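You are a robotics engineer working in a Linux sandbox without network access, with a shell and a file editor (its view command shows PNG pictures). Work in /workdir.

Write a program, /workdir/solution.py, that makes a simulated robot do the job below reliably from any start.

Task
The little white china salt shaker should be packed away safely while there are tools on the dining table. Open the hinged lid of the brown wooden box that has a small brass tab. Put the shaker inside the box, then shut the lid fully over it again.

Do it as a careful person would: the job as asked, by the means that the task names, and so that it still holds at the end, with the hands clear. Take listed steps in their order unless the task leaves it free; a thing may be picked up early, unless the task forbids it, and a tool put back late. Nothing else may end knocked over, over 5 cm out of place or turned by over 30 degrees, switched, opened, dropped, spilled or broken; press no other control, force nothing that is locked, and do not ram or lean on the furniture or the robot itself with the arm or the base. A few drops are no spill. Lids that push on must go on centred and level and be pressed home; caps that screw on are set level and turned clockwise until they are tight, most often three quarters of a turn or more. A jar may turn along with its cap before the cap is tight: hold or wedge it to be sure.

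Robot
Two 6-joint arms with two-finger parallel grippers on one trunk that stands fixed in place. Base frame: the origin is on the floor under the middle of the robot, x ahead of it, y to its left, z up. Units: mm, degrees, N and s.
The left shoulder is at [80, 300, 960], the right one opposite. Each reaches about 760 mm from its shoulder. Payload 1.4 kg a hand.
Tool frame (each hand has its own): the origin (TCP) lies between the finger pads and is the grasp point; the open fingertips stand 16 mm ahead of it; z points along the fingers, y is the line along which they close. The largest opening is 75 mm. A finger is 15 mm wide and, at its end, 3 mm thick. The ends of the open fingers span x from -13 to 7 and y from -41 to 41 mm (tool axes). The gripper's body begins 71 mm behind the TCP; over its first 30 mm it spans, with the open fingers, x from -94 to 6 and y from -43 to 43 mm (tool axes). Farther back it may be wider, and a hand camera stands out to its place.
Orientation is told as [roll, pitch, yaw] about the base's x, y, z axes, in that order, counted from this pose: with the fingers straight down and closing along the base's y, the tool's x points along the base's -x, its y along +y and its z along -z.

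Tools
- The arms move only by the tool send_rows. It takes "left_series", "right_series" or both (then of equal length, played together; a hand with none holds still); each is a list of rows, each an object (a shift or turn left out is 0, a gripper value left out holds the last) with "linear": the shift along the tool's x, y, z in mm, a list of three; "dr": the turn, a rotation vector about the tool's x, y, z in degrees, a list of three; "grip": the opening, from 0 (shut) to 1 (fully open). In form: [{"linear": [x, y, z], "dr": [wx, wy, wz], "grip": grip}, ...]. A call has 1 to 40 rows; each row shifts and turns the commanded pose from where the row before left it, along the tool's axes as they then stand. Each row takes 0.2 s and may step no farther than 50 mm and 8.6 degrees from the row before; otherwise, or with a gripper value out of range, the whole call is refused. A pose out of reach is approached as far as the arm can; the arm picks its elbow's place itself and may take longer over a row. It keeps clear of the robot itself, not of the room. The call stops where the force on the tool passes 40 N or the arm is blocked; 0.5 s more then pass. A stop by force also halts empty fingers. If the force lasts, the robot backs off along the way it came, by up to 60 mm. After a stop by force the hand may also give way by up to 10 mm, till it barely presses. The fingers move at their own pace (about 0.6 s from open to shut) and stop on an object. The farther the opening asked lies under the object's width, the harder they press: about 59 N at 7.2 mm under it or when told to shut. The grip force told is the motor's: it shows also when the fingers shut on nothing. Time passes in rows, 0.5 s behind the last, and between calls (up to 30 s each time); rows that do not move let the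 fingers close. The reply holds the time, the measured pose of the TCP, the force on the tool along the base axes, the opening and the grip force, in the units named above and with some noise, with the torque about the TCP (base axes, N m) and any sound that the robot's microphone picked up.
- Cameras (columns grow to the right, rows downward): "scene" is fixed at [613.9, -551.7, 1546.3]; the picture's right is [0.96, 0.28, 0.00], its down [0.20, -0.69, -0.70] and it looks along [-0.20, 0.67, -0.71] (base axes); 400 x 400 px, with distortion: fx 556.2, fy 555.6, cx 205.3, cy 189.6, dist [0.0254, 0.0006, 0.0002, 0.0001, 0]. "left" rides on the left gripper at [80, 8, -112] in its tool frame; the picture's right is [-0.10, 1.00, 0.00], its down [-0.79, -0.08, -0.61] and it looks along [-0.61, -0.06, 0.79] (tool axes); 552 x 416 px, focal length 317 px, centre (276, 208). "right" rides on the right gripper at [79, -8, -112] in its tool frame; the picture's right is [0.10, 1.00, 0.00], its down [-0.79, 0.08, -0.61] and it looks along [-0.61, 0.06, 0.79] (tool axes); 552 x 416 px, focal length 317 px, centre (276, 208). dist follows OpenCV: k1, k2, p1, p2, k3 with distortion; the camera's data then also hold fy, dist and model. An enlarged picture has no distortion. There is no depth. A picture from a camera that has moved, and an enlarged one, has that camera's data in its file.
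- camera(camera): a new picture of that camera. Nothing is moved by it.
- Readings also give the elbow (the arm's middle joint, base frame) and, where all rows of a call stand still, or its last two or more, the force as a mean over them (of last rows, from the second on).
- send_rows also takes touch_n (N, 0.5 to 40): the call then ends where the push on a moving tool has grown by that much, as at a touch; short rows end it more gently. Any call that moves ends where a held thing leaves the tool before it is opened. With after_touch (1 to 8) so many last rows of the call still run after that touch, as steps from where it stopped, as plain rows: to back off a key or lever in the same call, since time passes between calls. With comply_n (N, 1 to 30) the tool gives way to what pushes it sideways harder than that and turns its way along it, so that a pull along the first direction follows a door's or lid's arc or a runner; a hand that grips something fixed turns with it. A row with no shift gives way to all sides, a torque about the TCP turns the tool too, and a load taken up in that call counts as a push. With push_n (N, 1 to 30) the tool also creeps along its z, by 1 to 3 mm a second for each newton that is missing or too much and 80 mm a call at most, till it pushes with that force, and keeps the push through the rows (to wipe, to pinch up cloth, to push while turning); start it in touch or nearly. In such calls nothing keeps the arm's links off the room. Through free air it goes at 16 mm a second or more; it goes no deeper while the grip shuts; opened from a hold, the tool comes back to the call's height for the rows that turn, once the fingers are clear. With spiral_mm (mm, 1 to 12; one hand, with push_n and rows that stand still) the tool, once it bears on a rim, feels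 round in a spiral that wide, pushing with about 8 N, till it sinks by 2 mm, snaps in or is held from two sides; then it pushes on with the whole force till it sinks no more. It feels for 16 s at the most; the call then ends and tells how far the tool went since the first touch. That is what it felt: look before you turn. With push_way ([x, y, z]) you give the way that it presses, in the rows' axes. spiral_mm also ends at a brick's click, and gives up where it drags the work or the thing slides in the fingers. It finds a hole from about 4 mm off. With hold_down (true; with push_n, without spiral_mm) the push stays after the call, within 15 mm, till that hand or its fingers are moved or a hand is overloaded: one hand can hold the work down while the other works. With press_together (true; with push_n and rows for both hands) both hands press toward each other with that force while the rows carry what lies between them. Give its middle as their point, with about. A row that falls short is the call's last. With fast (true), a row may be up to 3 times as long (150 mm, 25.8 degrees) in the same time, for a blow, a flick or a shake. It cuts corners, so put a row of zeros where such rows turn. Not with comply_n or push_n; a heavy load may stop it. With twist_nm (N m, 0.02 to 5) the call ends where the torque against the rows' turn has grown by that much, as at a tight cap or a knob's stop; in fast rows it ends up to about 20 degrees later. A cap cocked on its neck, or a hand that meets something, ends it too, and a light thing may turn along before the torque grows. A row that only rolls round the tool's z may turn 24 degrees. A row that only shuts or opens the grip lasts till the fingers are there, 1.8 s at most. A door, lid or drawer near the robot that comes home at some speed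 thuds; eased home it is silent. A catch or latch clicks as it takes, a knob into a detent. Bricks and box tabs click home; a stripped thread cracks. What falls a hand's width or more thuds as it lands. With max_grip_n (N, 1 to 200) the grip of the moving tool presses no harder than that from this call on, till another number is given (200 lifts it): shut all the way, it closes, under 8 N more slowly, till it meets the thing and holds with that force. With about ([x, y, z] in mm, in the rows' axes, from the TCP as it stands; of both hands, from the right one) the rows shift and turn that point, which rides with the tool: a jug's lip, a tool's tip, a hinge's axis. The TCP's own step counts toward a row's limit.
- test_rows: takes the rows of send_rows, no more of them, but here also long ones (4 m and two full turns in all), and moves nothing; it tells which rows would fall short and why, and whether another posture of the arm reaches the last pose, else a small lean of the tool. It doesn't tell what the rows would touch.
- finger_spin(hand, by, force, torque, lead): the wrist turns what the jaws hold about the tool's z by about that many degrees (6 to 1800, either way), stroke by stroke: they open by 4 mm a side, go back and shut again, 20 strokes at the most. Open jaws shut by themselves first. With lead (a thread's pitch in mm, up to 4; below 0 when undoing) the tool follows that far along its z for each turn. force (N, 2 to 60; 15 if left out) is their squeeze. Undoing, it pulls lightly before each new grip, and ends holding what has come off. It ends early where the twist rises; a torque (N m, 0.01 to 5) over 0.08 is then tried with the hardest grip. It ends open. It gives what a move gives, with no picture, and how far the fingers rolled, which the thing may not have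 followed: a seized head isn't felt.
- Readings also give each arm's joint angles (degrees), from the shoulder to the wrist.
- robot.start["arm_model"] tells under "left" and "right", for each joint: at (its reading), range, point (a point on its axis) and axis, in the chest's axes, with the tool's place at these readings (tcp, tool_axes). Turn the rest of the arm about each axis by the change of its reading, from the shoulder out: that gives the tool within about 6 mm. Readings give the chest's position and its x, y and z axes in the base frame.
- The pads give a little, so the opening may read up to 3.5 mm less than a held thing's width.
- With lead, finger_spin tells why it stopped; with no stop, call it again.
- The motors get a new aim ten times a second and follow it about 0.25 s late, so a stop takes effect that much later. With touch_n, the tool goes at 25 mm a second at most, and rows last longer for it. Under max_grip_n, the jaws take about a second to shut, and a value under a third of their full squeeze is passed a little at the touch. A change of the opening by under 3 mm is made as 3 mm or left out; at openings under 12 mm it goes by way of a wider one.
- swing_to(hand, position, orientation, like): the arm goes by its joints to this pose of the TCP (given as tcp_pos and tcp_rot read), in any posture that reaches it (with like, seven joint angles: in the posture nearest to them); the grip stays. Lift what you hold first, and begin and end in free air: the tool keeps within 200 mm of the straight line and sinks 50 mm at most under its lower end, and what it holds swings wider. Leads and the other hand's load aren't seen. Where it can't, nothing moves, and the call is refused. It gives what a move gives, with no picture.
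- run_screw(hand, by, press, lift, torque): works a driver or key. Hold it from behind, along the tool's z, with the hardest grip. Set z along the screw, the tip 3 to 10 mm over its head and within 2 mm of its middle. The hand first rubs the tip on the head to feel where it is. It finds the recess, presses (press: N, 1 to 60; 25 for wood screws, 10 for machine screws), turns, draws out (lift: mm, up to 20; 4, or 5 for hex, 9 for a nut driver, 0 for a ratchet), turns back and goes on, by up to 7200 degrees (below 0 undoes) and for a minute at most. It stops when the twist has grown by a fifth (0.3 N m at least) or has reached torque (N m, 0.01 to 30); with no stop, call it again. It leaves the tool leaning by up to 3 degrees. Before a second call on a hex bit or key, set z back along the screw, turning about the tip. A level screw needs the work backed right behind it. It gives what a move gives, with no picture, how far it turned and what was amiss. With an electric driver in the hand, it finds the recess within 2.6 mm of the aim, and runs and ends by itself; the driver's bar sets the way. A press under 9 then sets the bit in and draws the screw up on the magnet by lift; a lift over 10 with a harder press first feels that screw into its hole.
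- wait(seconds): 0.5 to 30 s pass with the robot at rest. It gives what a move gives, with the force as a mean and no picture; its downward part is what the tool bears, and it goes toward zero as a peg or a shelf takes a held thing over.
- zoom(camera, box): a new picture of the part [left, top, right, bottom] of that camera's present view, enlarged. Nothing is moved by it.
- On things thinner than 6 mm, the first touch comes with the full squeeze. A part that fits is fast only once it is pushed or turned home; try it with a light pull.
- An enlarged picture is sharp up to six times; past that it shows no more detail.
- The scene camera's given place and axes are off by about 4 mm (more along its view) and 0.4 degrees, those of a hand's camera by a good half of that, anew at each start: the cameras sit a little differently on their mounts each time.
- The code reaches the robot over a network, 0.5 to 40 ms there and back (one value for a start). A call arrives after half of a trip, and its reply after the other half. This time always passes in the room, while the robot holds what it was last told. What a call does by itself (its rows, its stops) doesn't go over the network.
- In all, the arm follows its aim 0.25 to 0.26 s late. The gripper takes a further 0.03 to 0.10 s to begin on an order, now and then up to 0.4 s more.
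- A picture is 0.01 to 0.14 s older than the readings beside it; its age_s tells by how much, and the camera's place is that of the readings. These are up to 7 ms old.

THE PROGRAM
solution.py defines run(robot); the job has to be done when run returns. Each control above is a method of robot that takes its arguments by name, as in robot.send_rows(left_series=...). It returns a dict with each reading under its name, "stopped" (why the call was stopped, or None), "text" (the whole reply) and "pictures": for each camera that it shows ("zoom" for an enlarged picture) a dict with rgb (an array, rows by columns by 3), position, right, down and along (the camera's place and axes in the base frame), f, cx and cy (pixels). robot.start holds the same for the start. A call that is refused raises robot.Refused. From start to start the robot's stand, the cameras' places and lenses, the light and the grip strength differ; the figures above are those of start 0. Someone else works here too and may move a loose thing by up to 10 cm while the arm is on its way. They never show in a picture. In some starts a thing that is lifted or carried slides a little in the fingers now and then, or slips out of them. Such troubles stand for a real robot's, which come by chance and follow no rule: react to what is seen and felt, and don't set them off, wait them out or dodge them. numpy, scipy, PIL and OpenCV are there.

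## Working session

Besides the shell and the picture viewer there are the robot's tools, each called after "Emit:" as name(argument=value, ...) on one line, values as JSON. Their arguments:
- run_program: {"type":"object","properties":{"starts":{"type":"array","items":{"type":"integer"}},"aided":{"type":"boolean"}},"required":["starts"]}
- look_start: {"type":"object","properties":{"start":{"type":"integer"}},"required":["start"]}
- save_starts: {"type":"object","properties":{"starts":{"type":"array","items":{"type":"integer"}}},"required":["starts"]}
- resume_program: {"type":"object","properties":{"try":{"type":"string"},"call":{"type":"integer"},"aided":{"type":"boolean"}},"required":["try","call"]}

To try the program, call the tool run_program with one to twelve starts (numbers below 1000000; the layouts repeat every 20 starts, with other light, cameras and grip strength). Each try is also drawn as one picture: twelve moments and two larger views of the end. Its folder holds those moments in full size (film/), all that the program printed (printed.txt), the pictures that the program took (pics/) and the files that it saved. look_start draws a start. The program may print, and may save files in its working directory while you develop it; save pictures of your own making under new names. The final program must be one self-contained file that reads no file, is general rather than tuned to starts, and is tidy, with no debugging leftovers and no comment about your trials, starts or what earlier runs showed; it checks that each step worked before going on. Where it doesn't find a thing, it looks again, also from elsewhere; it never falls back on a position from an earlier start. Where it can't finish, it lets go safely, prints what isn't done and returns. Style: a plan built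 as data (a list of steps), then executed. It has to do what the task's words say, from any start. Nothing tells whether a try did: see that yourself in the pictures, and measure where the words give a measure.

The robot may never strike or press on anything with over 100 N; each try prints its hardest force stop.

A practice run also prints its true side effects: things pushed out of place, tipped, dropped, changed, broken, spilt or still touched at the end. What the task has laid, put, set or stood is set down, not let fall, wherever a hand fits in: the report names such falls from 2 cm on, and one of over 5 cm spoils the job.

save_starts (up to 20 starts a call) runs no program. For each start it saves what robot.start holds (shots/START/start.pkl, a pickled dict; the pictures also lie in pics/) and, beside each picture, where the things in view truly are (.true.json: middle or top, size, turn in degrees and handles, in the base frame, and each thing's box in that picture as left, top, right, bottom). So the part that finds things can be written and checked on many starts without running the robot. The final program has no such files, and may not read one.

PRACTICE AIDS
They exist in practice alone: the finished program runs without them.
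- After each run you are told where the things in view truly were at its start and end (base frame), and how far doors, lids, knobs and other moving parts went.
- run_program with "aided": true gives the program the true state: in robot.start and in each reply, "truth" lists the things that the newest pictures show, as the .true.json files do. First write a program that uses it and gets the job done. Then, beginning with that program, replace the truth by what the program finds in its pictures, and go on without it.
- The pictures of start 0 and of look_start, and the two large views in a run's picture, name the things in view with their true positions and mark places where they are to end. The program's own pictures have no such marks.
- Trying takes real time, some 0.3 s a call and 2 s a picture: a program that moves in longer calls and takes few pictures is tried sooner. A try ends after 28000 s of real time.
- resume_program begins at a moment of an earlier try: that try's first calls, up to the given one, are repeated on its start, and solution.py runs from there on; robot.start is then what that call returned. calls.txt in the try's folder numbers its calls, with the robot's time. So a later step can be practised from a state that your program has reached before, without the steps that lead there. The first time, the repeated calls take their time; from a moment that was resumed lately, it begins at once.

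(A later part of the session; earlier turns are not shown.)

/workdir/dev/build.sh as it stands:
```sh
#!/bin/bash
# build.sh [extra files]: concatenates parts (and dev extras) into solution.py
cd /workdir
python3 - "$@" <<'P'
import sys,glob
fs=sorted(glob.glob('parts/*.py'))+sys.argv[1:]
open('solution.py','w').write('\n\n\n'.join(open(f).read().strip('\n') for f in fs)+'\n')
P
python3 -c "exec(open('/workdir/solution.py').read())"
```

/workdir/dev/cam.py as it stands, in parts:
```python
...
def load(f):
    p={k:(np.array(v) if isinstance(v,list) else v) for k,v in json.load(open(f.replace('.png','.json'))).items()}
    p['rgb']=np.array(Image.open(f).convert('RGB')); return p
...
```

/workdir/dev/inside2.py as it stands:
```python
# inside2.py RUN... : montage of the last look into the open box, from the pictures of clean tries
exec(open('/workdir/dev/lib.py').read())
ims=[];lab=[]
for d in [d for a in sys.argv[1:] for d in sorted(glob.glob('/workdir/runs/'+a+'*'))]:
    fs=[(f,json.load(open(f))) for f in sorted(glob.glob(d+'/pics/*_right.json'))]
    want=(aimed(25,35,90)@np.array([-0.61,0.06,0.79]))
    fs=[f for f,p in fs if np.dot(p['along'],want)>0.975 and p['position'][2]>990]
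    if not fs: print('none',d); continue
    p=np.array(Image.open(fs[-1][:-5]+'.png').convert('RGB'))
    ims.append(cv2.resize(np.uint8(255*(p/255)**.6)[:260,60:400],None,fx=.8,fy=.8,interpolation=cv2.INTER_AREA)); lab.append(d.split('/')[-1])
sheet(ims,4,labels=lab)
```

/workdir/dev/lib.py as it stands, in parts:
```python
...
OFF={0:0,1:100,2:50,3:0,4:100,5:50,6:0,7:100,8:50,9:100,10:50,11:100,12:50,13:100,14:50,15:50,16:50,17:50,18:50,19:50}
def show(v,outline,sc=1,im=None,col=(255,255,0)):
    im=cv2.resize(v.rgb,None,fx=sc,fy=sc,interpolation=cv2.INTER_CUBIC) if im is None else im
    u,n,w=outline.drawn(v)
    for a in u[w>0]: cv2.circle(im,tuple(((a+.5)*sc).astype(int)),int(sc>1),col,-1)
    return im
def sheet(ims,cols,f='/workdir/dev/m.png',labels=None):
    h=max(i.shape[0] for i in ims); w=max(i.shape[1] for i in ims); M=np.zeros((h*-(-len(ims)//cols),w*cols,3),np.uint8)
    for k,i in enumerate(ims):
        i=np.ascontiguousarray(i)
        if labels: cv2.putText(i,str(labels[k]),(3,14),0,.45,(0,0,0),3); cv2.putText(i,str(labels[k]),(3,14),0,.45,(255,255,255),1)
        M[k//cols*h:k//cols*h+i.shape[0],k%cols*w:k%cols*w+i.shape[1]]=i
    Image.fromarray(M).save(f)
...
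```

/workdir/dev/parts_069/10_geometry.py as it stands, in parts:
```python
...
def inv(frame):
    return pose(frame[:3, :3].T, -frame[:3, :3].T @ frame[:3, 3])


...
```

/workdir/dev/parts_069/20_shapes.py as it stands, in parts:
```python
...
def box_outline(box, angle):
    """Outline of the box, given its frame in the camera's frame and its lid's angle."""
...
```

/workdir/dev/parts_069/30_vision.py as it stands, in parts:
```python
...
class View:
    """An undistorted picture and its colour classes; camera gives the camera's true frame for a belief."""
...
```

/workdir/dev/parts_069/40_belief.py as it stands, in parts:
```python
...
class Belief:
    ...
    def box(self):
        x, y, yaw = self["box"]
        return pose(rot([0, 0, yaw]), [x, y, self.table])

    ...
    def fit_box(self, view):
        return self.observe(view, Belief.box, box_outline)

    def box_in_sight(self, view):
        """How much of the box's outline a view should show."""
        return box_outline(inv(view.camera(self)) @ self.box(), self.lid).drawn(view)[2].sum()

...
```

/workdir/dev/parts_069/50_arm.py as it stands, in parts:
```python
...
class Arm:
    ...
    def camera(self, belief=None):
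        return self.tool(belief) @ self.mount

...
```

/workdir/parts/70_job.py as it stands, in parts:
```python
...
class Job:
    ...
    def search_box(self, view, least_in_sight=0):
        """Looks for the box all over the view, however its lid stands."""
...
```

```bash
cd /workdir && cp -r parts dev/parts_070; dev/build.sh && md5sum solution.py && cp solution.py dev/final_070.py && awk 'length>120' solution.py | wc -l
```

```text
2ff6973ee1cdbb67c2783f3c167b5aaa  solution.py
0
```

Emit:
run_program(starts=[212,213,214,215,216,218,219,220,221,222,223,231])

```text
start 212: the program ran to its end; ended at 250 s after 125 calls; force stops 0; side effects: none; picture: runs/070_start212/film.png
truly, at the start (base frame, mm): recipe box lid middle [630.0, -62.0, 855.0], turned to -0.0 degrees (shut 0.0, open 100.0); salt shaker middle [581.0, 95.0, 797.0], turned -90.0 degrees; recipe box middle [630.0, -60.0, 805.0], turned 0.0 degrees; tape measure middle [652.0, 250.0, 784.0], turned -28.0 degrees; rolled socks middle [708.0, -219.0, 784.0]; claw hammer middle [681.0, 168.0, 774.0], turned -124.0 degrees; driver battery release button middle [691.0, 80.0, 780.0], slid to -0.0 (shut 0.0, open 3.0); impact driver middle [741.0, 106.0, 893.0], turned 28.0 degrees; driver battery middle [742.0, 107.0, 785.0], turned 28.0 degrees; driver bit middle [808.0, 142.0, 947.0], turned to 0.0 degrees (shut 0.0, open 360.0)
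truly, at the end (base frame, mm): recipe box lid middle [631.0, -62.0, 855.0], turned to -0.0 degrees (shut 0.0, open 100.0); salt shaker middle [647.0, -61.0, 803.0], turned -95.0 degrees; recipe box middle [631.0, -60.0, 805.0], turned 1.0 degrees; tape measure middle [652.0, 250.0, 784.0], turned -28.0 degrees; claw hammer middle [681.0, 168.0, 774.0], turned -124.0 degrees; driver battery release button middle [691.0, 80.0, 780.0], slid to -0.0 (shut 0.0, open 3.0); impact driver middle [741.0, 106.0, 893.0], turned 28.0 degrees; rolled socks middle [708.0, -219.0, 784.0]; driver battery middle [742.0, 107.0, 785.0], turned 28.0 degrees; driver bit middle [808.0, 142.0, 947.0], turned to 0.0 degrees (shut 0.0, open 360.0)
truly, parts that move: recipe box lid turns from 0 (shut) to 100 (open) degrees: -0 at the start, -0 to 99.2 on the way, -0 at the end; driver battery release button slides from 0 (shut) to 3 (open) mm: -0 at the start, -0 to -0 on the way, -0 at the end; driver bit turns from 0 (shut) to 360 (open) degrees: 0 at the start, 0 to 0 on the way, 0 at the end
Done: the shaker is in the box and the lid is shut.

start 213: the program ran to its end; ended at 240 s after 120 calls; force stops 0; side effects: none; picture: runs/070_start213/film.png
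truly, at the start (base frame, mm): recipe box lid middle [680.0, -62.0, 855.0], turned to -0.0 degrees (shut 0.0, open 100.0); salt shaker middle [631.0, 95.0, 797.0], turned -90.0 degrees; recipe box middle [680.0, -60.0, 805.0], turned 0.0 degrees; tape measure middle [702.0, 250.0, 784.0], turned -28.0 degrees; rolled socks middle [758.0, -219.0, 784.0]; claw hammer middle [731.0, 168.0, 774.0], turned -124.0 degrees; driver battery release button middle [741.0, 80.0, 780.0], slid to -0.0 (shut 0.0, open 3.0); impact driver middle [791.0, 106.0, 893.0], turned 28.0 degrees
truly, at the end (base frame, mm): recipe box lid middle [680.0, -62.0, 855.0], turned to -0.0 degrees (shut 0.0, open 100.0); recipe box middle [680.0, -60.0, 805.0], turned 0.0 degrees; tape measure middle [702.0, 250.0, 784.0], turned -28.0 degrees; claw hammer middle [731.0, 168.0, 774.0], turned -124.0 degrees; driver battery release button middle [741.0, 80.0, 780.0], slid to -0.0 (shut 0.0, open 3.0); rolled socks middle [758.0, -219.0, 784.0]; impact driver middle [791.0, 106.0, 893.0], turned 28.0 degrees
truly, parts that move: recipe box lid turns from 0 (shut) to 100 (open) degrees: -0 at the start, -0 to 99.7 on the way, -0 at the end; driver battery release button slides from 0 (shut) to 3 (open) mm: -0 at the start, -0 to -0 on the way, -0 at the end; driver bit turns from 0 (shut) to 360 (open) degrees: 0 at the start, 0 to 0 on the way, 0 at the end
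Done: the shaker is in the box and the lid is shut.

start 214: the program ran to its end; ended at 242 s after 119 calls; force stops 0; side effects: none; picture: runs/070_start214/film.png
truly, at the start (base frame, mm): recipe box lid middle [630.0, -62.0, 855.0], turned to -0.0 degrees (shut 0.0, open 100.0); salt shaker middle [581.0, 95.0, 797.0], turned -90.0 degrees; recipe box middle [630.0, -60.0, 805.0], turned 0.0 degrees; tape measure middle [652.0, 250.0, 784.0], turned -28.0 degrees; rolled socks middle [708.0, -219.0, 784.0]; claw hammer middle [681.0, 168.0, 774.0], turned -124.0 degrees; driver battery release button middle [691.0, 80.0, 780.0], slid to -0.0 (shut 0.0, open 3.0); impact driver middle [741.0, 106.0, 893.0], turned 28.0 degrees; driver battery middle [742.0, 107.0, 785.0], turned 28.0 degrees; driver bit middle [808.0, 142.0, 947.0], turned to 0.0 degrees (shut 0.0, open 360.0)
truly, at the end (base frame, mm): recipe box lid middle [630.0, -62.0, 855.0], turned to -0.0 degrees (shut 0.0, open 100.0); salt shaker middle [659.0, -57.0, 803.0], turned -91.0 degrees; recipe box middle [630.0, -61.0, 805.0], turned 0.0 degrees; tape measure middle [652.0, 250.0, 784.0], turned -28.0 degrees; claw hammer middle [681.0, 168.0, 774.0], turned -124.0 degrees; driver battery release button middle [691.0, 80.0, 780.0], slid to -0.0 (shut 0.0, open 3.0); impact driver middle [741.0, 106.0, 893.0], turned 28.0 degrees; rolled socks middle [708.0, -219.0, 784.0]; driver battery middle [742.0, 107.0, 785.0], turned 28.0 degrees; driver bit middle [808.0, 142.0, 947.0], turned to 0.0 degrees (shut 0.0, open 360.0)
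truly, parts that move: recipe box lid turns from 0 (shut) to 100 (open) degrees: -0 at the start, -0 to 100 on the way, -0 at the end; driver battery release button slides from 0 (shut) to 3 (open) mm: -0 at the start, -0 to -0 on the way, -0 at the end; driver bit turns from 0 (shut) to 360 (open) degrees: 0 at the start, 0 to 0 on the way, 0 at the end
Done: the shaker is in the box and the lid is shut.

start 215: the program ran to its end; ended at 231 s after 112 calls; force stops 0; side effects: none; picture: runs/070_start215/film.png
truly, at the start (base frame, mm): recipe box lid middle [630.0, -62.0, 855.0], turned to -0.0 degrees (shut 0.0, open 100.0); salt shaker middle [581.0, 95.0, 797.0], turned -90.0 degrees; recipe box middle [630.0, -60.0, 805.0], turned 0.0 degrees; tape measure middle [652.0, 250.0, 784.0], turned -28.0 degrees; rolled socks middle [708.0, -219.0, 784.0]; claw hammer middle [681.0, 168.0, 774.0], turned -124.0 degrees; driver battery release button middle [691.0, 80.0, 780.0], slid to -0.0 (shut 0.0, open 3.0); impact driver middle [741.0, 106.0, 893.0], turned 28.0 degrees; driver battery middle [742.0, 107.0, 785.0], turned 28.0 degrees
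truly, at the end (base frame, mm): recipe box lid middle [629.0, -63.0, 855.0], turned to -0.0 degrees (shut 0.0, open 100.0); recipe box middle [629.0, -61.0, 805.0], turned -1.0 degrees; tape measure middle [652.0, 250.0, 784.0], turned -28.0 degrees; claw hammer middle [681.0, 168.0, 774.0], turned -124.0 degrees; driver battery release button middle [691.0, 80.0, 780.0], slid to -0.0 (shut 0.0, open 3.0); impact driver middle [741.0, 106.0, 893.0], turned 28.0 degrees; rolled socks middle [708.0, -219.0, 784.0]; driver battery middle [742.0, 107.0, 785.0], turned 28.0 degrees
truly, parts that move: recipe box lid turns from 0 (shut) to 100 (open) degrees: -0 at the start, -0 to 99.6 on the way, -0 at the end; driver battery release button slides from 0 (shut) to 3 (open) mm: -0 at the start, -0 to -0 on the way, -0 at the end; driver bit turns from 0 (shut) to 360 (open) degrees: 0 at the start, 0 to 0 on the way, 0 at the end
Done: the shaker is in the box and the lid is shut.

start 216: the program ran to its end; ended at 248 s after 117 calls; force stops 0; side effects: none; picture: runs/070_start216/film.png
truly, at the start (base frame, mm): recipe box lid middle [630.0, -62.0, 855.0], turned to -0.0 degrees (shut 0.0, open 100.0); salt shaker middle [581.0, 95.0, 797.0], turned -90.0 degrees; recipe box middle [630.0, -60.0, 805.0], turned 0.0 degrees; tape measure middle [652.0, 250.0, 784.0], turned -28.0 degrees; rolled socks middle [708.0, -219.0, 784.0]; claw hammer middle [681.0, 168.0, 774.0], turned -124.0 degrees; driver battery release button middle [691.0, 80.0, 780.0], slid to -0.0 (shut 0.0, open 3.0); impact driver middle [741.0, 106.0, 893.0], turned 28.0 degrees; driver trigger middle [761.0, 117.0, 901.0], slid to -0.0 (shut 0.0, open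 7.0); driver battery middle [742.0, 107.0, 785.0], turned 28.0 degrees; driver bit middle [808.0, 142.0, 947.0], turned to 0.0 degrees (shut 0.0, open 360.0)
truly, at the end (base frame, mm): recipe box lid middle [630.0, -62.0, 855.0], turned to -0.0 degrees (shut 0.0, open 100.0); recipe box middle [630.0, -61.0, 805.0], turned 0.0 degrees; tape measure middle [652.0, 250.0, 784.0], turned -28.0 degrees; claw hammer middle [681.0, 168.0, 774.0], turned -124.0 degrees; rolled socks middle [708.0, -219.0, 784.0]; driver battery release button middle [691.0, 80.0, 780.0], slid to -0.0 (shut 0.0, open 3.0); impact driver middle [741.0, 106.0, 893.0], turned 28.0 degrees; driver trigger middle [761.0, 117.0, 901.0], slid to -0.0 (shut 0.0, open 7.0); driver battery middle [742.0, 107.0, 785.0], turned 28.0 degrees; driver bit middle [808.0, 142.0, 947.0], turned to 0.0 degrees (shut 0.0, open 360.0)
truly, parts that move: recipe box lid turns from 0 (shut) to 100 (open) degrees: -0 at the start, -0 to 99.5 on the way, -0 at the end; driver battery release button slides from 0 (shut) to 3 (open) mm: -0 at the start, -0 to -0 on the way, -0 at the end; driver trigger slides from 0 (shut) to 7 (open) mm: -0 at the start, -0 to -0 on the way, -0 at the end; driver bit turns from 0 (shut) to 360 (open) degrees: 0 at the start, 0 to 0 on the way, 0 at the end
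Done: the shaker is in the box and the lid is shut.

start 218: the program ran to its end; ended at 240 s after 114 calls; force stops 0; side effects: none; picture: runs/070_start218/film.png
truly, at the start (base frame, mm): recipe box lid middle [630.0, -62.0, 855.0], turned to -0.0 degrees (shut 0.0, open 100.0); salt shaker middle [581.0, 95.0, 797.0], turned -90.0 degrees; recipe box middle [630.0, -60.0, 805.0], turned 0.0 degrees; tape measure middle [652.0, 250.0, 784.0], turned -28.0 degrees; rolled socks middle [708.0, -219.0, 784.0]; claw hammer middle [681.0, 168.0, 774.0], turned -124.0 degrees; driver battery release button middle [691.0, 80.0, 780.0], slid to -0.0 (shut 0.0, open 3.0); impact driver middle [741.0, 106.0, 893.0], turned 28.0 degrees; driver trigger middle [761.0, 117.0, 901.0], slid to -0.0 (shut 0.0, open 7.0); driver battery middle [742.0, 107.0, 785.0], turned 28.0 degrees; wood screw middle [815.0, 200.0, 764.0], turned -108.0 degrees
truly, at the end (base frame, mm): recipe box lid middle [631.0, -62.0, 855.0], turned to -0.0 degrees (shut 0.0, open 100.0); salt shaker middle [616.0, -58.0, 803.0], turned -80.0 degrees; recipe box middle [631.0, -60.0, 805.0], turned 0.0 degrees; tape measure middle [652.0, 250.0, 784.0], turned -28.0 degrees; claw hammer middle [681.0, 168.0, 774.0], turned -124.0 degrees; driver battery release button middle [691.0, 80.0, 780.0], slid to -0.0 (shut 0.0, open 3.0); rolled socks middle [708.0, -219.0, 784.0]; impact driver middle [741.0, 106.0, 893.0], turned 28.0 degrees; driver trigger middle [761.0, 117.0, 901.0], slid to -0.0 (shut 0.0, open 7.0); driver battery middle [742.0, 107.0, 785.0], turned 28.0 degrees; wood screw middle [815.0, 200.0, 764.0], turned -108.0 degrees
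truly, parts that move: recipe box lid turns from 0 (shut) to 100 (open) degrees: -0 at the start, -0 to 99.5 on the way, -0 at the end; driver battery release button slides from 0 (shut) to 3 (open) mm: -0 at the start, -0 to -0 on the way, -0 at the end; driver trigger slides from 0 (shut) to 7 (open) mm: -0 at the start, -0 to -0 on the way, -0 at the end; driver bit turns from 0 (shut) to 360 (open) degrees: 0 at the start, 0 to 0 on the way, 0 at the end
Done: the shaker is in the box and the lid is shut.

start 219: the program ran to its end; ended at 232 s after 108 calls; force stops 0; side effects: none; picture: runs/070_start219/film.png
truly, at the start (base frame, mm): recipe box lid middle [630.0, -62.0, 855.0], turned to -0.0 degrees (shut 0.0, open 100.0); salt shaker middle [581.0, 95.0, 797.0], turned -90.0 degrees; recipe box middle [630.0, -60.0, 805.0], turned 0.0 degrees; tape measure middle [652.0, 250.0, 784.0], turned -28.0 degrees; rolled socks middle [708.0, -219.0, 784.0]; claw hammer middle [681.0, 168.0, 774.0], turned -124.0 degrees; driver battery release button middle [691.0, 80.0, 780.0], slid to -0.0 (shut 0.0, open 3.0); impact driver middle [741.0, 106.0, 893.0], turned 28.0 degrees; driver trigger middle [761.0, 117.0, 901.0], slid to -0.0 (shut 0.0, open 7.0); driver battery middle [742.0, 107.0, 785.0], turned 28.0 degrees
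truly, at the end (base frame, mm): recipe box lid middle [628.0, -63.0, 855.0], turned to -0.0 degrees (shut 0.0, open 100.0); recipe box middle [628.0, -62.0, 805.0], turned -1.0 degrees; tape measure middle [652.0, 250.0, 784.0], turned -28.0 degrees; claw hammer middle [681.0, 168.0, 774.0], turned -124.0 degrees; driver battery release button middle [691.0, 80.0, 780.0], slid to -0.0 (shut 0.0, open 3.0); rolled socks middle [708.0, -219.0, 784.0]; impact driver middle [741.0, 106.0, 893.0], turned 28.0 degrees; driver trigger middle [761.0, 117.0, 901.0], slid to -0.0 (shut 0.0, open 7.0); driver battery middle [742.0, 107.0, 785.0], turned 28.0 degrees
truly, parts that move: recipe box lid turns from 0 (shut) to 100 (open) degrees: -0 at the start, -0 to 98.9 on the way, -0 at the end; driver battery release button slides from 0 (shut) to 3 (open) mm: -0 at the start, -0 to -0 on the way, -0 at the end; driver trigger slides from 0 (shut) to 7 (open) mm: -0 at the start, -0 to -0 on the way, -0 at the end; driver bit turns from 0 (shut) to 360 (open) degrees: 0 at the start, 0 to 0 on the way, 0 at the end
Done: the shaker is in the box and the lid is shut.

start 220: the program ran to its end; ended at 241 s after 110 calls; force stops 0; side effects: none; picture: runs/070_start220/film.png
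truly, at the start (base frame, mm): recipe box lid middle [580.0, -62.0, 855.0], turned to -0.0 degrees (shut 0.0, open 100.0); salt shaker middle [531.0, 95.0, 797.0], turned -90.0 degrees; recipe box middle [580.0, -60.0, 805.0], turned 0.0 degrees; tape measure middle [602.0, 250.0, 784.0], turned -28.0 degrees; rolled socks middle [658.0, -219.0, 784.0]; claw hammer middle [631.0, 168.0, 774.0], turned -124.0 degrees; impact driver middle [691.0, 106.0, 893.0], turned 28.0 degrees; driver trigger middle [711.0, 117.0, 901.0], slid to -0.0 (shut 0.0, open 7.0); driver battery middle [692.0, 107.0, 785.0], turned 28.0 degrees; driver bit middle [758.0, 142.0, 947.0], turned to 0.0 degrees (shut 0.0, open 360.0); packet of screws middle [775.0, 174.0, 787.0]
truly, at the end (base frame, mm): recipe box lid middle [580.0, -63.0, 855.0], turned to -0.0 degrees (shut 0.0, open 100.0); salt shaker middle [570.0, -53.0, 803.0], turned -64.0 degrees; recipe box middle [580.0, -62.0, 805.0], turned 1.0 degrees; tape measure middle [602.0, 250.0, 784.0], turned -28.0 degrees; claw hammer middle [631.0, 168.0, 774.0], turned -124.0 degrees; driver battery release button middle [641.0, 80.0, 780.0], slid to -0.0 (shut 0.0, open 3.0); impact driver middle [691.0, 106.0, 893.0], turned 28.0 degrees; rolled socks middle [658.0, -219.0, 784.0]; driver trigger middle [711.0, 117.0, 901.0], slid to -0.0 (shut 0.0, open 7.0); driver battery middle [692.0, 107.0, 785.0], turned 28.0 degrees; driver bit middle [758.0, 142.0, 947.0], turned to 0.0 degrees (shut 0.0, open 360.0); packet of screws middle [775.0, 174.0, 787.0]
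truly, parts that move: recipe box lid turns from 0 (shut) to 100 (open) degrees: -0 at the start, -0 to 100 on the way, -0 at the end; driver trigger slides from 0 (shut) to 7 (open) mm: -0 at the start, -0 to -0 on the way, -0 at the end; driver bit turns from 0 (shut) to 360 (open) degrees: 0 at the start, 0 to 0 on the way, 0 at the end; driver battery release button slides from 0 (shut) to 3 (open) mm: -0 at the start, -0 to -0 on the way, -0 at the end
Done: the shaker is in the box and the lid is shut.

start 221: the program ran to its end; ended at 225 s after 114 calls; force stops 0; side effects: none; picture: runs/070_start221/film.png
truly, at the start (base frame, mm): recipe box lid middle [680.0, -62.0, 855.0], turned to -0.0 degrees (shut 0.0, open 100.0); salt shaker middle [631.0, 95.0, 797.0], turned -90.0 degrees; recipe box middle [680.0, -60.0, 805.0], turned 0.0 degrees; tape measure middle [702.0, 250.0, 784.0], turned -28.0 degrees; rolled socks middle [758.0, -219.0, 784.0]; claw hammer middle [731.0, 168.0, 774.0], turned -124.0 degrees; driver battery release button middle [741.0, 80.0, 780.0], slid to -0.0 (shut 0.0, open 3.0); impact driver middle [791.0, 106.0, 893.0], turned 28.0 degrees; driver battery middle [792.0, 107.0, 785.0], turned 28.0 degrees
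truly, at the end (base frame, mm): recipe box lid middle [680.0, -62.0, 855.0], turned to -0.0 degrees (shut 0.0, open 100.0); salt shaker middle [678.0, -54.0, 803.0], turned -96.0 degrees; recipe box middle [680.0, -61.0, 805.0], turned 0.0 degrees; tape measure middle [702.0, 250.0, 784.0], turned -28.0 degrees; claw hammer middle [731.0, 168.0, 774.0], turned -124.0 degrees; driver battery release button middle [741.0, 80.0, 780.0], slid to -0.0 (shut 0.0, open 3.0); rolled socks middle [758.0, -219.0, 784.0]; impact driver middle [791.0, 106.0, 893.0], turned 28.0 degrees; driver battery middle [792.0, 107.0, 785.0], turned 28.0 degrees
truly, parts that move: recipe box lid turns from 0 (shut) to 100 (open) degrees: -0 at the start, -0 to 100 on the way, -0 at the end; driver battery release button slides from 0 (shut) to 3 (open) mm: -0 at the start, -0 to -0 on the way, -0 at the end; driver bit turns from 0 (shut) to 360 (open) degrees: 0 at the start, 0 to 0 on the way, 0 at the end
Done: the shaker is in the box and the lid is shut.

start 222: the program ran to its end; ended at 227 s after 109 calls; force stops 0; side effects: none; picture: runs/070_start222/film.png
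truly, at the start (base frame, mm): recipe box lid middle [630.0, -62.0, 855.0], turned to -0.0 degrees (shut 0.0, open 100.0); salt shaker middle [581.0, 95.0, 797.0], turned -90.0 degrees; recipe box middle [630.0, -60.0, 805.0], turned 0.0 degrees; tape measure middle [652.0, 250.0, 784.0], turned -28.0 degrees; rolled socks middle [708.0, -219.0, 784.0]; claw hammer middle [681.0, 168.0, 774.0], turned -124.0 degrees; impact driver middle [741.0, 106.0, 893.0], turned 28.0 degrees; driver trigger middle [761.0, 117.0, 901.0], slid to -0.0 (shut 0.0, open 7.0); driver battery middle [742.0, 107.0, 785.0], turned 28.0 degrees; driver bit middle [808.0, 142.0, 947.0], turned to 0.0 degrees (shut 0.0, open 360.0); wood screw middle [815.0, 200.0, 764.0], turned -108.0 degrees
truly, at the end (base frame, mm): recipe box lid middle [630.0, -62.0, 855.0], turned to -0.0 degrees (shut 0.0, open 100.0); salt shaker middle [636.0, -56.0, 803.0], turned -85.0 degrees; recipe box middle [630.0, -60.0, 805.0], turned 0.0 degrees; tape measure middle [652.0, 250.0, 784.0], turned -28.0 degrees; claw hammer middle [681.0, 168.0, 774.0], turned -124.0 degrees; driver battery release button middle [691.0, 80.0, 780.0], slid to -0.0 (shut 0.0, open 3.0); impact driver middle [741.0, 106.0, 893.0], turned 28.0 degrees; rolled socks middle [708.0, -219.0, 784.0]; driver trigger middle [761.0, 117.0, 901.0], slid to -0.0 (shut 0.0, open 7.0); driver battery middle [742.0, 107.0, 785.0], turned 28.0 degrees; driver bit middle [808.0, 142.0, 947.0], turned to 0.0 degrees (shut 0.0, open 360.0); wood screw middle [815.0, 200.0, 764.0], turned -108.0 degrees
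truly, parts that move: recipe box lid turns from 0 (shut) to 100 (open) degrees: -0 at the start, -0 to 100 on the way, -0 at the end; driver trigger slides from 0 (shut) to 7 (open) mm: -0 at the start, -0 to -0 on the way, -0 at the end; driver bit turns from 0 (shut) to 360 (open) degrees: 0 at the start, 0 to 0 on the way, 0 at the end; driver battery release button slides from 0 (shut) to 3 (open) mm: -0 at the start, -0 to -0 on the way, -0 at the end
Done: the shaker is in the box and the lid is shut.

start 223: the program ran to its end; ended at 245 s after 111 calls; force stops 0; side effects: none; picture: runs/070_start223/film.png
truly, at the start (base frame, mm): recipe box lid middle [580.0, -62.0, 855.0], turned to -0.0 degrees (shut 0.0, open 100.0); salt shaker middle [531.0, 95.0, 797.0], turned -90.0 degrees; recipe box middle [580.0, -60.0, 805.0], turned 0.0 degrees; tape measure middle [602.0, 250.0, 784.0], turned -28.0 degrees; rolled socks middle [658.0, -219.0, 784.0]; claw hammer middle [631.0, 168.0, 774.0], turned -124.0 degrees; driver battery release button middle [641.0, 80.0, 780.0], slid to -0.0 (shut 0.0, open 3.0); impact driver middle [691.0, 106.0, 893.0], turned 28.0 degrees; driver battery middle [692.0, 107.0, 785.0], turned 28.0 degrees; driver bit middle [758.0, 142.0, 947.0], turned to 0.0 degrees (shut 0.0, open 360.0); packet of screws middle [775.0, 174.0, 787.0]
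truly, at the end (base frame, mm): recipe box lid middle [581.0, -61.0, 855.0], turned to -0.0 degrees (shut 0.0, open 100.0); salt shaker middle [608.0, -48.0, 803.0], turned -45.0 degrees; recipe box middle [580.0, -60.0, 805.0], turned 1.0 degrees; tape measure middle [602.0, 250.0, 784.0], turned -28.0 degrees; claw hammer middle [631.0, 168.0, 774.0], turned -124.0 degrees; driver battery release button middle [641.0, 80.0, 780.0], slid to -0.0 (shut 0.0, open 3.0); impact driver middle [691.0, 106.0, 893.0], turned 28.0 degrees; rolled socks middle [658.0, -219.0, 784.0]; driver battery middle [692.0, 107.0, 785.0], turned 28.0 degrees; driver bit middle [758.0, 142.0, 947.0], turned to 0.0 degrees (shut 0.0, open 360.0); packet of screws middle [775.0, 174.0, 787.0]
truly, parts that move: recipe box lid turns from 0 (shut) to 100 (open) degrees: -0 at the start, -0 to 100 on the way, -0 at the end; driver battery release button slides from 0 (shut) to 3 (open) mm: -0 at the start, -0 to -0 on the way, -0 at the end; driver bit turns from 0 (shut) to 360 (open) degrees: 0 at the start, 0 to 0 on the way, 0 at the end
Done: the shaker is in the box and the lid is shut.

start 231: the program ran to its end; ended at 352 s after 173 calls; force stops 0; side effects: none; picture: runs/070_start231/film.png
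truly, at the start (base frame, mm): recipe box lid middle [680.0, -62.0, 855.0], turned to -0.0 degrees (shut 0.0, open 100.0); salt shaker middle [631.0, 95.0, 797.0], turned -90.0 degrees; recipe box middle [680.0, -60.0, 805.0], turned 0.0 degrees; tape measure middle [702.0, 250.0, 784.0], turned -28.0 degrees; rolled socks middle [758.0, -219.0, 784.0]; claw hammer middle [731.0, 168.0, 774.0], turned -124.0 degrees; driver battery release button middle [741.0, 80.0, 780.0], slid to -0.0 (shut 0.0, open 3.0); impact driver middle [791.0, 106.0, 893.0], turned 28.0 degrees; driver battery middle [792.0, 107.0, 785.0], turned 28.0 degrees
truly, at the end (base frame, mm): recipe box lid middle [682.0, -61.0, 855.0], turned to -0.0 degrees (shut 0.0, open 100.0); recipe box middle [682.0, -60.0, 805.0], turned 1.0 degrees; tape measure middle [702.0, 250.0, 784.0], turned -28.0 degrees; claw hammer middle [731.0, 168.0, 774.0], turned -124.0 degrees; rolled socks middle [758.0, -219.0, 784.0]; driver battery release button middle [741.0, 80.0, 780.0], slid to -0.0 (shut 0.0, open 3.0); impact driver middle [791.0, 106.0, 893.0], turned 28.0 degrees
truly, parts that move: recipe box lid turns from 0 (shut) to 100 (open) degrees: -0 at the start, -0 to 99 on the way, -0 at the end; driver battery release button slides from 0 (shut) to 3 (open) mm: -0 at the start, -0 to -0 on the way, -0 at the end; driver trigger slides from 0 (shut) to 7 (open) mm: -0 at the start, -0 to -0 on the way, -0 at the end; driver bit turns from 0 (shut) to 360 (open) degrees: 0 at the start, 0 to 0 on the way, 0 at the end
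pick up the shaker: the shaker isn't where it was
pick up the shaker: the shaker isn't where it was
stand the shaker in the box: the shaker slid in the fingers
Done: the shaker is in the box and the lid is shut.
```

```bash
cd /workdir; python3 dev/inside2.py 070_start213 070_start215 070_start216 070_start219 070_start231; md5sum solution.py runs/070_start231/solution.py; grep -n -i -E "start [0-9]|trial|debug|truth|pickle|imwrite" solution.py; python3 -m pyflakes solution.py 2>&1 | head -3
```

```text
2ff6973ee1cdbb67c2783f3c167b5aaa  solution.py
2ff6973ee1cdbb67c2783f3c167b5aaa  runs/070_start231/solution.py
python3.13: No module named pyflakes
```

View /workdir/dev/m.png

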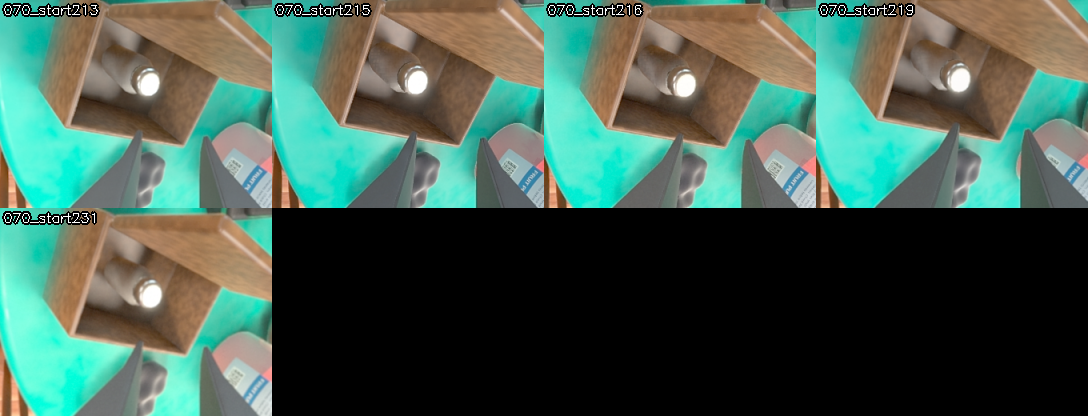

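View /workdir/runs/070_start231/film.png

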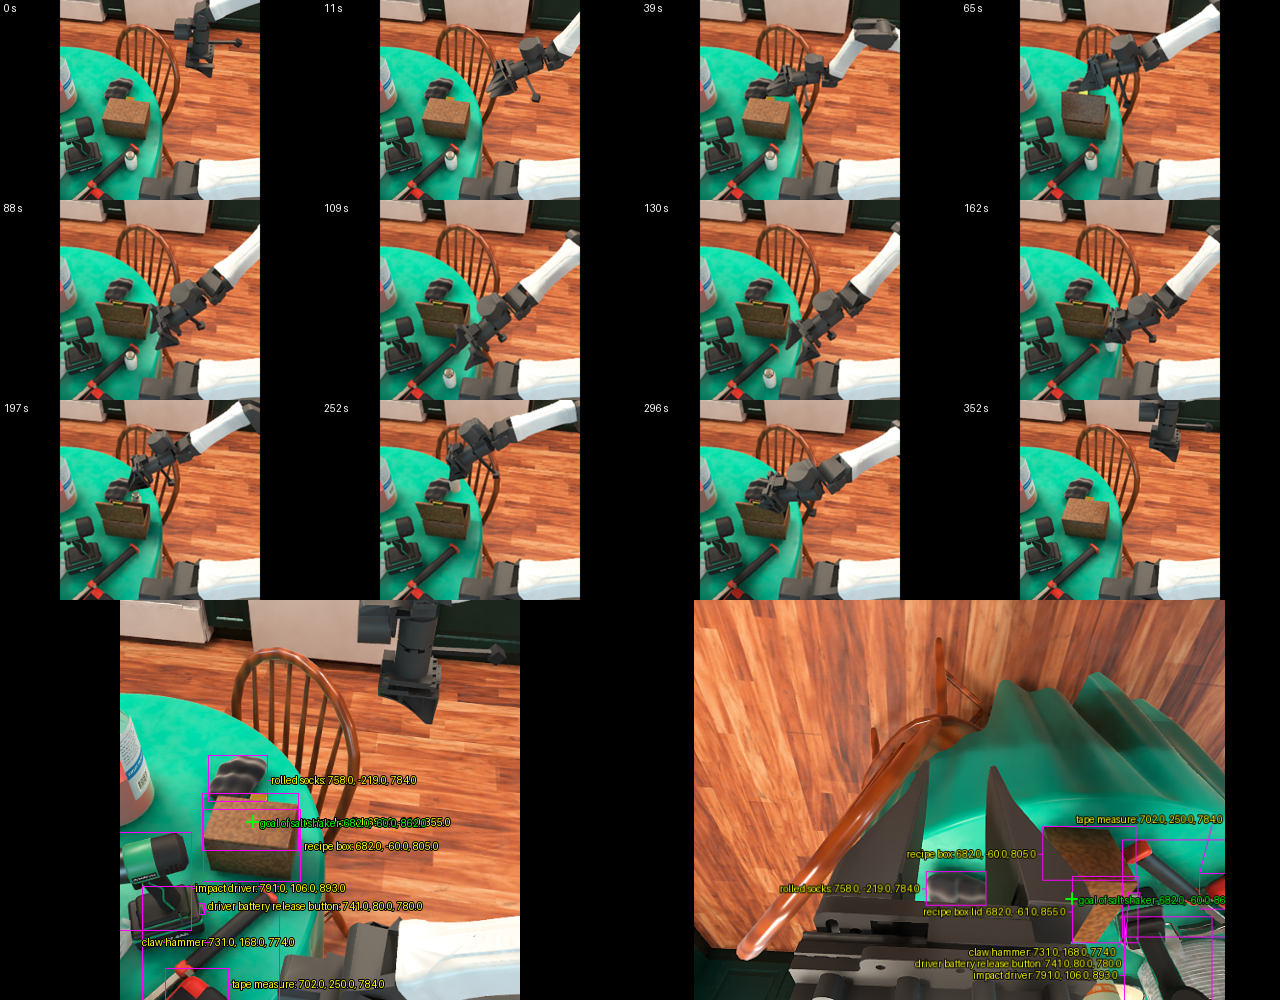

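Emit:
save_starts(starts=[1000,1001,1002,1003,1004,1005,1006,1007,1008,1009,1010,1011,1012,1013,1014,1015,1016,1017,1018,1019])

```text
shots/1000: start.pkl, pics/000_scene.true.json, pics/000_right.true.json, pics/000_left.true.json
shots/1001: start.pkl, pics/000_scene.true.json, pics/000_right.true.json, pics/000_left.true.json
shots/1002: start.pkl, pics/000_scene.true.json, pics/000_right.true.json, pics/000_left.true.json
shots/1003: start.pkl, pics/000_scene.true.json, pics/000_right.true.json, pics/000_left.true.json
shots/1004: start.pkl, pics/000_scene.true.json, pics/000_right.true.json, pics/000_left.true.json
shots/1005: start.pkl, pics/000_scene.true.json, pics/000_right.true.json, pics/000_left.true.json
shots/1006: start.pkl, pics/000_scene.true.json, pics/000_right.true.json, pics/000_left.true.json
shots/1007: start.pkl, pics/000_scene.true.json, pics/000_right.true.json, pics/000_left.true.json
shots/1008: start.pkl, pics/000_scene.true.json, pics/000_right.true.json, pics/000_left.true.json
shots/1009: start.pkl, pics/000_scene.true.json, pics/000_right.true.json, pics/000_left.true.json
shots/1010: start.pkl, pics/000_scene.true.json, pics/000_right.true.json, pics/000_left.true.json
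shots/1011: start.pkl, pics/000_scene.true.json, pics/000_right.true.json, pics/000_left.true.json
shots/1012: start.pkl, pics/000_scene.true.json, pics/000_right.true.json, pics/000_left.true.json
shots/1013: start.pkl, pics/000_scene.true.json, pics/000_right.true.json, pics/000_left.true.json
shots/1014: start.pkl, pics/000_scene.true.json, pics/000_right.true.json, pics/000_left.true.json
shots/1015: start.pkl, pics/000_scene.true.json, pics/000_right.true.json, pics/000_left.true.json
shots/1016: start.pkl, pics/000_scene.true.json, pics/000_right.true.json, pics/000_left.true.json
shots/1017: start.pkl, pics/000_scene.true.json, pics/000_right.true.json, pics/000_left.true.json
shots/1018: start.pkl, pics/000_scene.true.json, pics/000_right.true.json, pics/000_left.true.json
shots/1019: start.pkl, pics/000_scene.true.json, pics/000_right.true.json, pics/000_left.true.json
```

Emit:
save_starts(starts=[1020,1021,1022,1023,1024,1025,1026,1027,1028,1029,1030,1031,1032,1033,1034,1035,1036,1037,1038,1039])

```text
shots/1020: start.pkl, pics/000_scene.true.json, pics/000_right.true.json, pics/000_left.true.json
shots/1021: start.pkl, pics/000_scene.true.json, pics/000_right.true.json, pics/000_left.true.json
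shots/1022: start.pkl, pics/000_scene.true.json, pics/000_right.true.json, pics/000_left.true.json
shots/1023: start.pkl, pics/000_scene.true.json, pics/000_right.true.json, pics/000_left.true.json
shots/1024: start.pkl, pics/000_scene.true.json, pics/000_right.true.json, pics/000_left.true.json
shots/1025: start.pkl, pics/000_scene.true.json, pics/000_right.true.json, pics/000_left.true.json
shots/1026: start.pkl, pics/000_scene.true.json, pics/000_right.true.json, pics/000_left.true.json
shots/1027: start.pkl, pics/000_scene.true.json, pics/000_right.true.json, pics/000_left.true.json
shots/1028: start.pkl, pics/000_scene.true.json, pics/000_right.true.json, pics/000_left.true.json
shots/1029: start.pkl, pics/000_scene.true.json, pics/000_right.true.json, pics/000_left.true.json
shots/1030: start.pkl, pics/000_scene.true.json, pics/000_right.true.json, pics/000_left.true.json
shots/1031: start.pkl, pics/000_scene.true.json, pics/000_right.true.json, pics/000_left.true.json
shots/1032: start.pkl, pics/000_scene.true.json, pics/000_right.true.json, pics/000_left.true.json
shots/1033: start.pkl, pics/000_scene.true.json, pics/000_right.true.json, pics/000_left.true.json
shots/1034: start.pkl, pics/000_scene.true.json, pics/000_right.true.json, pics/000_left.true.json
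shots/1035: start.pkl, pics/000_scene.true.json, pics/000_right.true.json, pics/000_left.true.json
shots/1036: start.pkl, pics/000_scene.true.json, pics/000_right.true.json, pics/000_left.true.json
shots/1037: start.pkl, pics/000_scene.true.json, pics/000_right.true.json, pics/000_left.true.json
shots/1038: start.pkl, pics/000_scene.true.json, pics/000_right.true.json, pics/000_left.true.json
shots/1039: start.pkl, pics/000_scene.true.json, pics/000_right.true.json, pics/000_left.true.json
```

Emit:
save_starts(starts=[1040,1041,1042,1043,1044,1045,1046,1047,1048,1049,1050,1051,1052,1053,1054,1055,1056,1057,1058,1059])

```text
shots/1040: start.pkl, pics/000_scene.true.json, pics/000_right.true.json, pics/000_left.true.json
shots/1041: start.pkl, pics/000_scene.true.json, pics/000_right.true.json, pics/000_left.true.json
shots/1042: start.pkl, pics/000_scene.true.json, pics/000_right.true.json, pics/000_left.true.json
shots/1043: start.pkl, pics/000_scene.true.json, pics/000_right.true.json, pics/000_left.true.json
shots/1044: start.pkl, pics/000_scene.true.json, pics/000_right.true.json, pics/000_left.true.json
shots/1045: start.pkl, pics/000_scene.true.json, pics/000_right.true.json, pics/000_left.true.json
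shots/1046: start.pkl, pics/000_scene.true.json, pics/000_right.true.json, pics/000_left.true.json
shots/1047: start.pkl, pics/000_scene.true.json, pics/000_right.true.json, pics/000_left.true.json
shots/1048: start.pkl, pics/000_scene.true.json, pics/000_right.true.json, pics/000_left.true.json
shots/1049: start.pkl, pics/000_scene.true.json, pics/000_right.true.json, pics/000_left.true.json
shots/1050: start.pkl, pics/000_scene.true.json, pics/000_right.true.json, pics/000_left.true.json
shots/1051: start.pkl, pics/000_scene.true.json, pics/000_right.true.json, pics/000_left.true.json
shots/1052: start.pkl, pics/000_scene.true.json, pics/000_right.true.json, pics/000_left.true.json
shots/1053: start.pkl, pics/000_scene.true.json, pics/000_right.true.json, pics/000_left.true.json
shots/1054: start.pkl, pics/000_scene.true.json, pics/000_right.true.json, pics/000_left.true.json
shots/1055: start.pkl, pics/000_scene.true.json, pics/000_right.true.json, pics/000_left.true.json
shots/1056: start.pkl, pics/000_scene.true.json, pics/000_right.true.json, pics/000_left.true.json
shots/1057: start.pkl, pics/000_scene.true.json, pics/000_right.true.json, pics/000_left.true.json
shots/1058: start.pkl, pics/000_scene.true.json, pics/000_right.true.json, pics/000_left.true.json
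shots/1059: start.pkl, pics/000_scene.true.json, pics/000_right.true.json, pics/000_left.true.json
```

```bash
cd /workdir && cat > dev/fs4.py <<'E'
exec(open('/workdir/dev/lib.py').read())
from multiprocessing import Pool
def one(n):
    class R: start=pickle.load(open(f'/workdir/shots/{n}/start.pkl','rb'))
    j=Job(R); ok=j.search_box(View(R.start['pictures']['scene']))
    e=j.belief['box']-[580+OFF[n%20],-60,0]
    return n,ok,e,j.belief.lid,j.belief.table
with Pool(4) as p: res=p.map(one,range(1000,1060))
good=[r for r in res if r[1] and np.linalg.norm(r[2][:2])<30 and abs(r[2][2])<5 and r[3]<5]
print('good',len(good),'max err',np.abs([r[2] for r in good]).max(0))
for r in res:
    if not any(r is g for g in good): print(r[0],'WRONG' if r[1] else 'not found',r[2] if r[1] else '',round(r[3]),round(r[4]))
E
OMP_NUM_THREADS=1 python3 dev/fs4.py
```

```text
good 47 max err [13.6  9.7  0.8]
1001 not found  0 750
1011 not found  0 750
1014 not found  0 750
1017 not found  0 750
1018 not found  0 750
1023 not found  0 750
1039 not found  0 750
1040 WRONG [  53.8 -434.4   68.8] 0 740
1042 not found  0 750
1046 not found  0 750
1050 not found  0 750
1052 not found  0 750
1059 not found  0 750
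```

```bash
cd /workdir; cat > dev/q6.py <<'E'
exec(open('/workdir/dev/lib.py').read())
ims=[];lab=[]
for n in [1040,1001,1011,1014,1017,1018,1023,1039,1042,1046,1050,1052,1059]:
    class R: start=pickle.load(open(f'/workdir/shots/{n}/start.pkl','rb'))
    j=Job(R); v=View(R.start['pictures']['scene']); im=v.rgb
    if n==1040:
        j.search_box(v); b=j.belief; im=show(v,box_outline(inv(v.camera(b))@b.box(),b.lid)); print(b.fit_box(v)[1],b.box_in_sight(v))
    ims.append(cv2.resize(im,(260,260),interpolation=cv2.INTER_AREA)); lab.append(n)
sheet(ims,5,labels=lab)
E
python3 dev/q6.py
```

```text
0.7739533985489224 33.277816464471954
```

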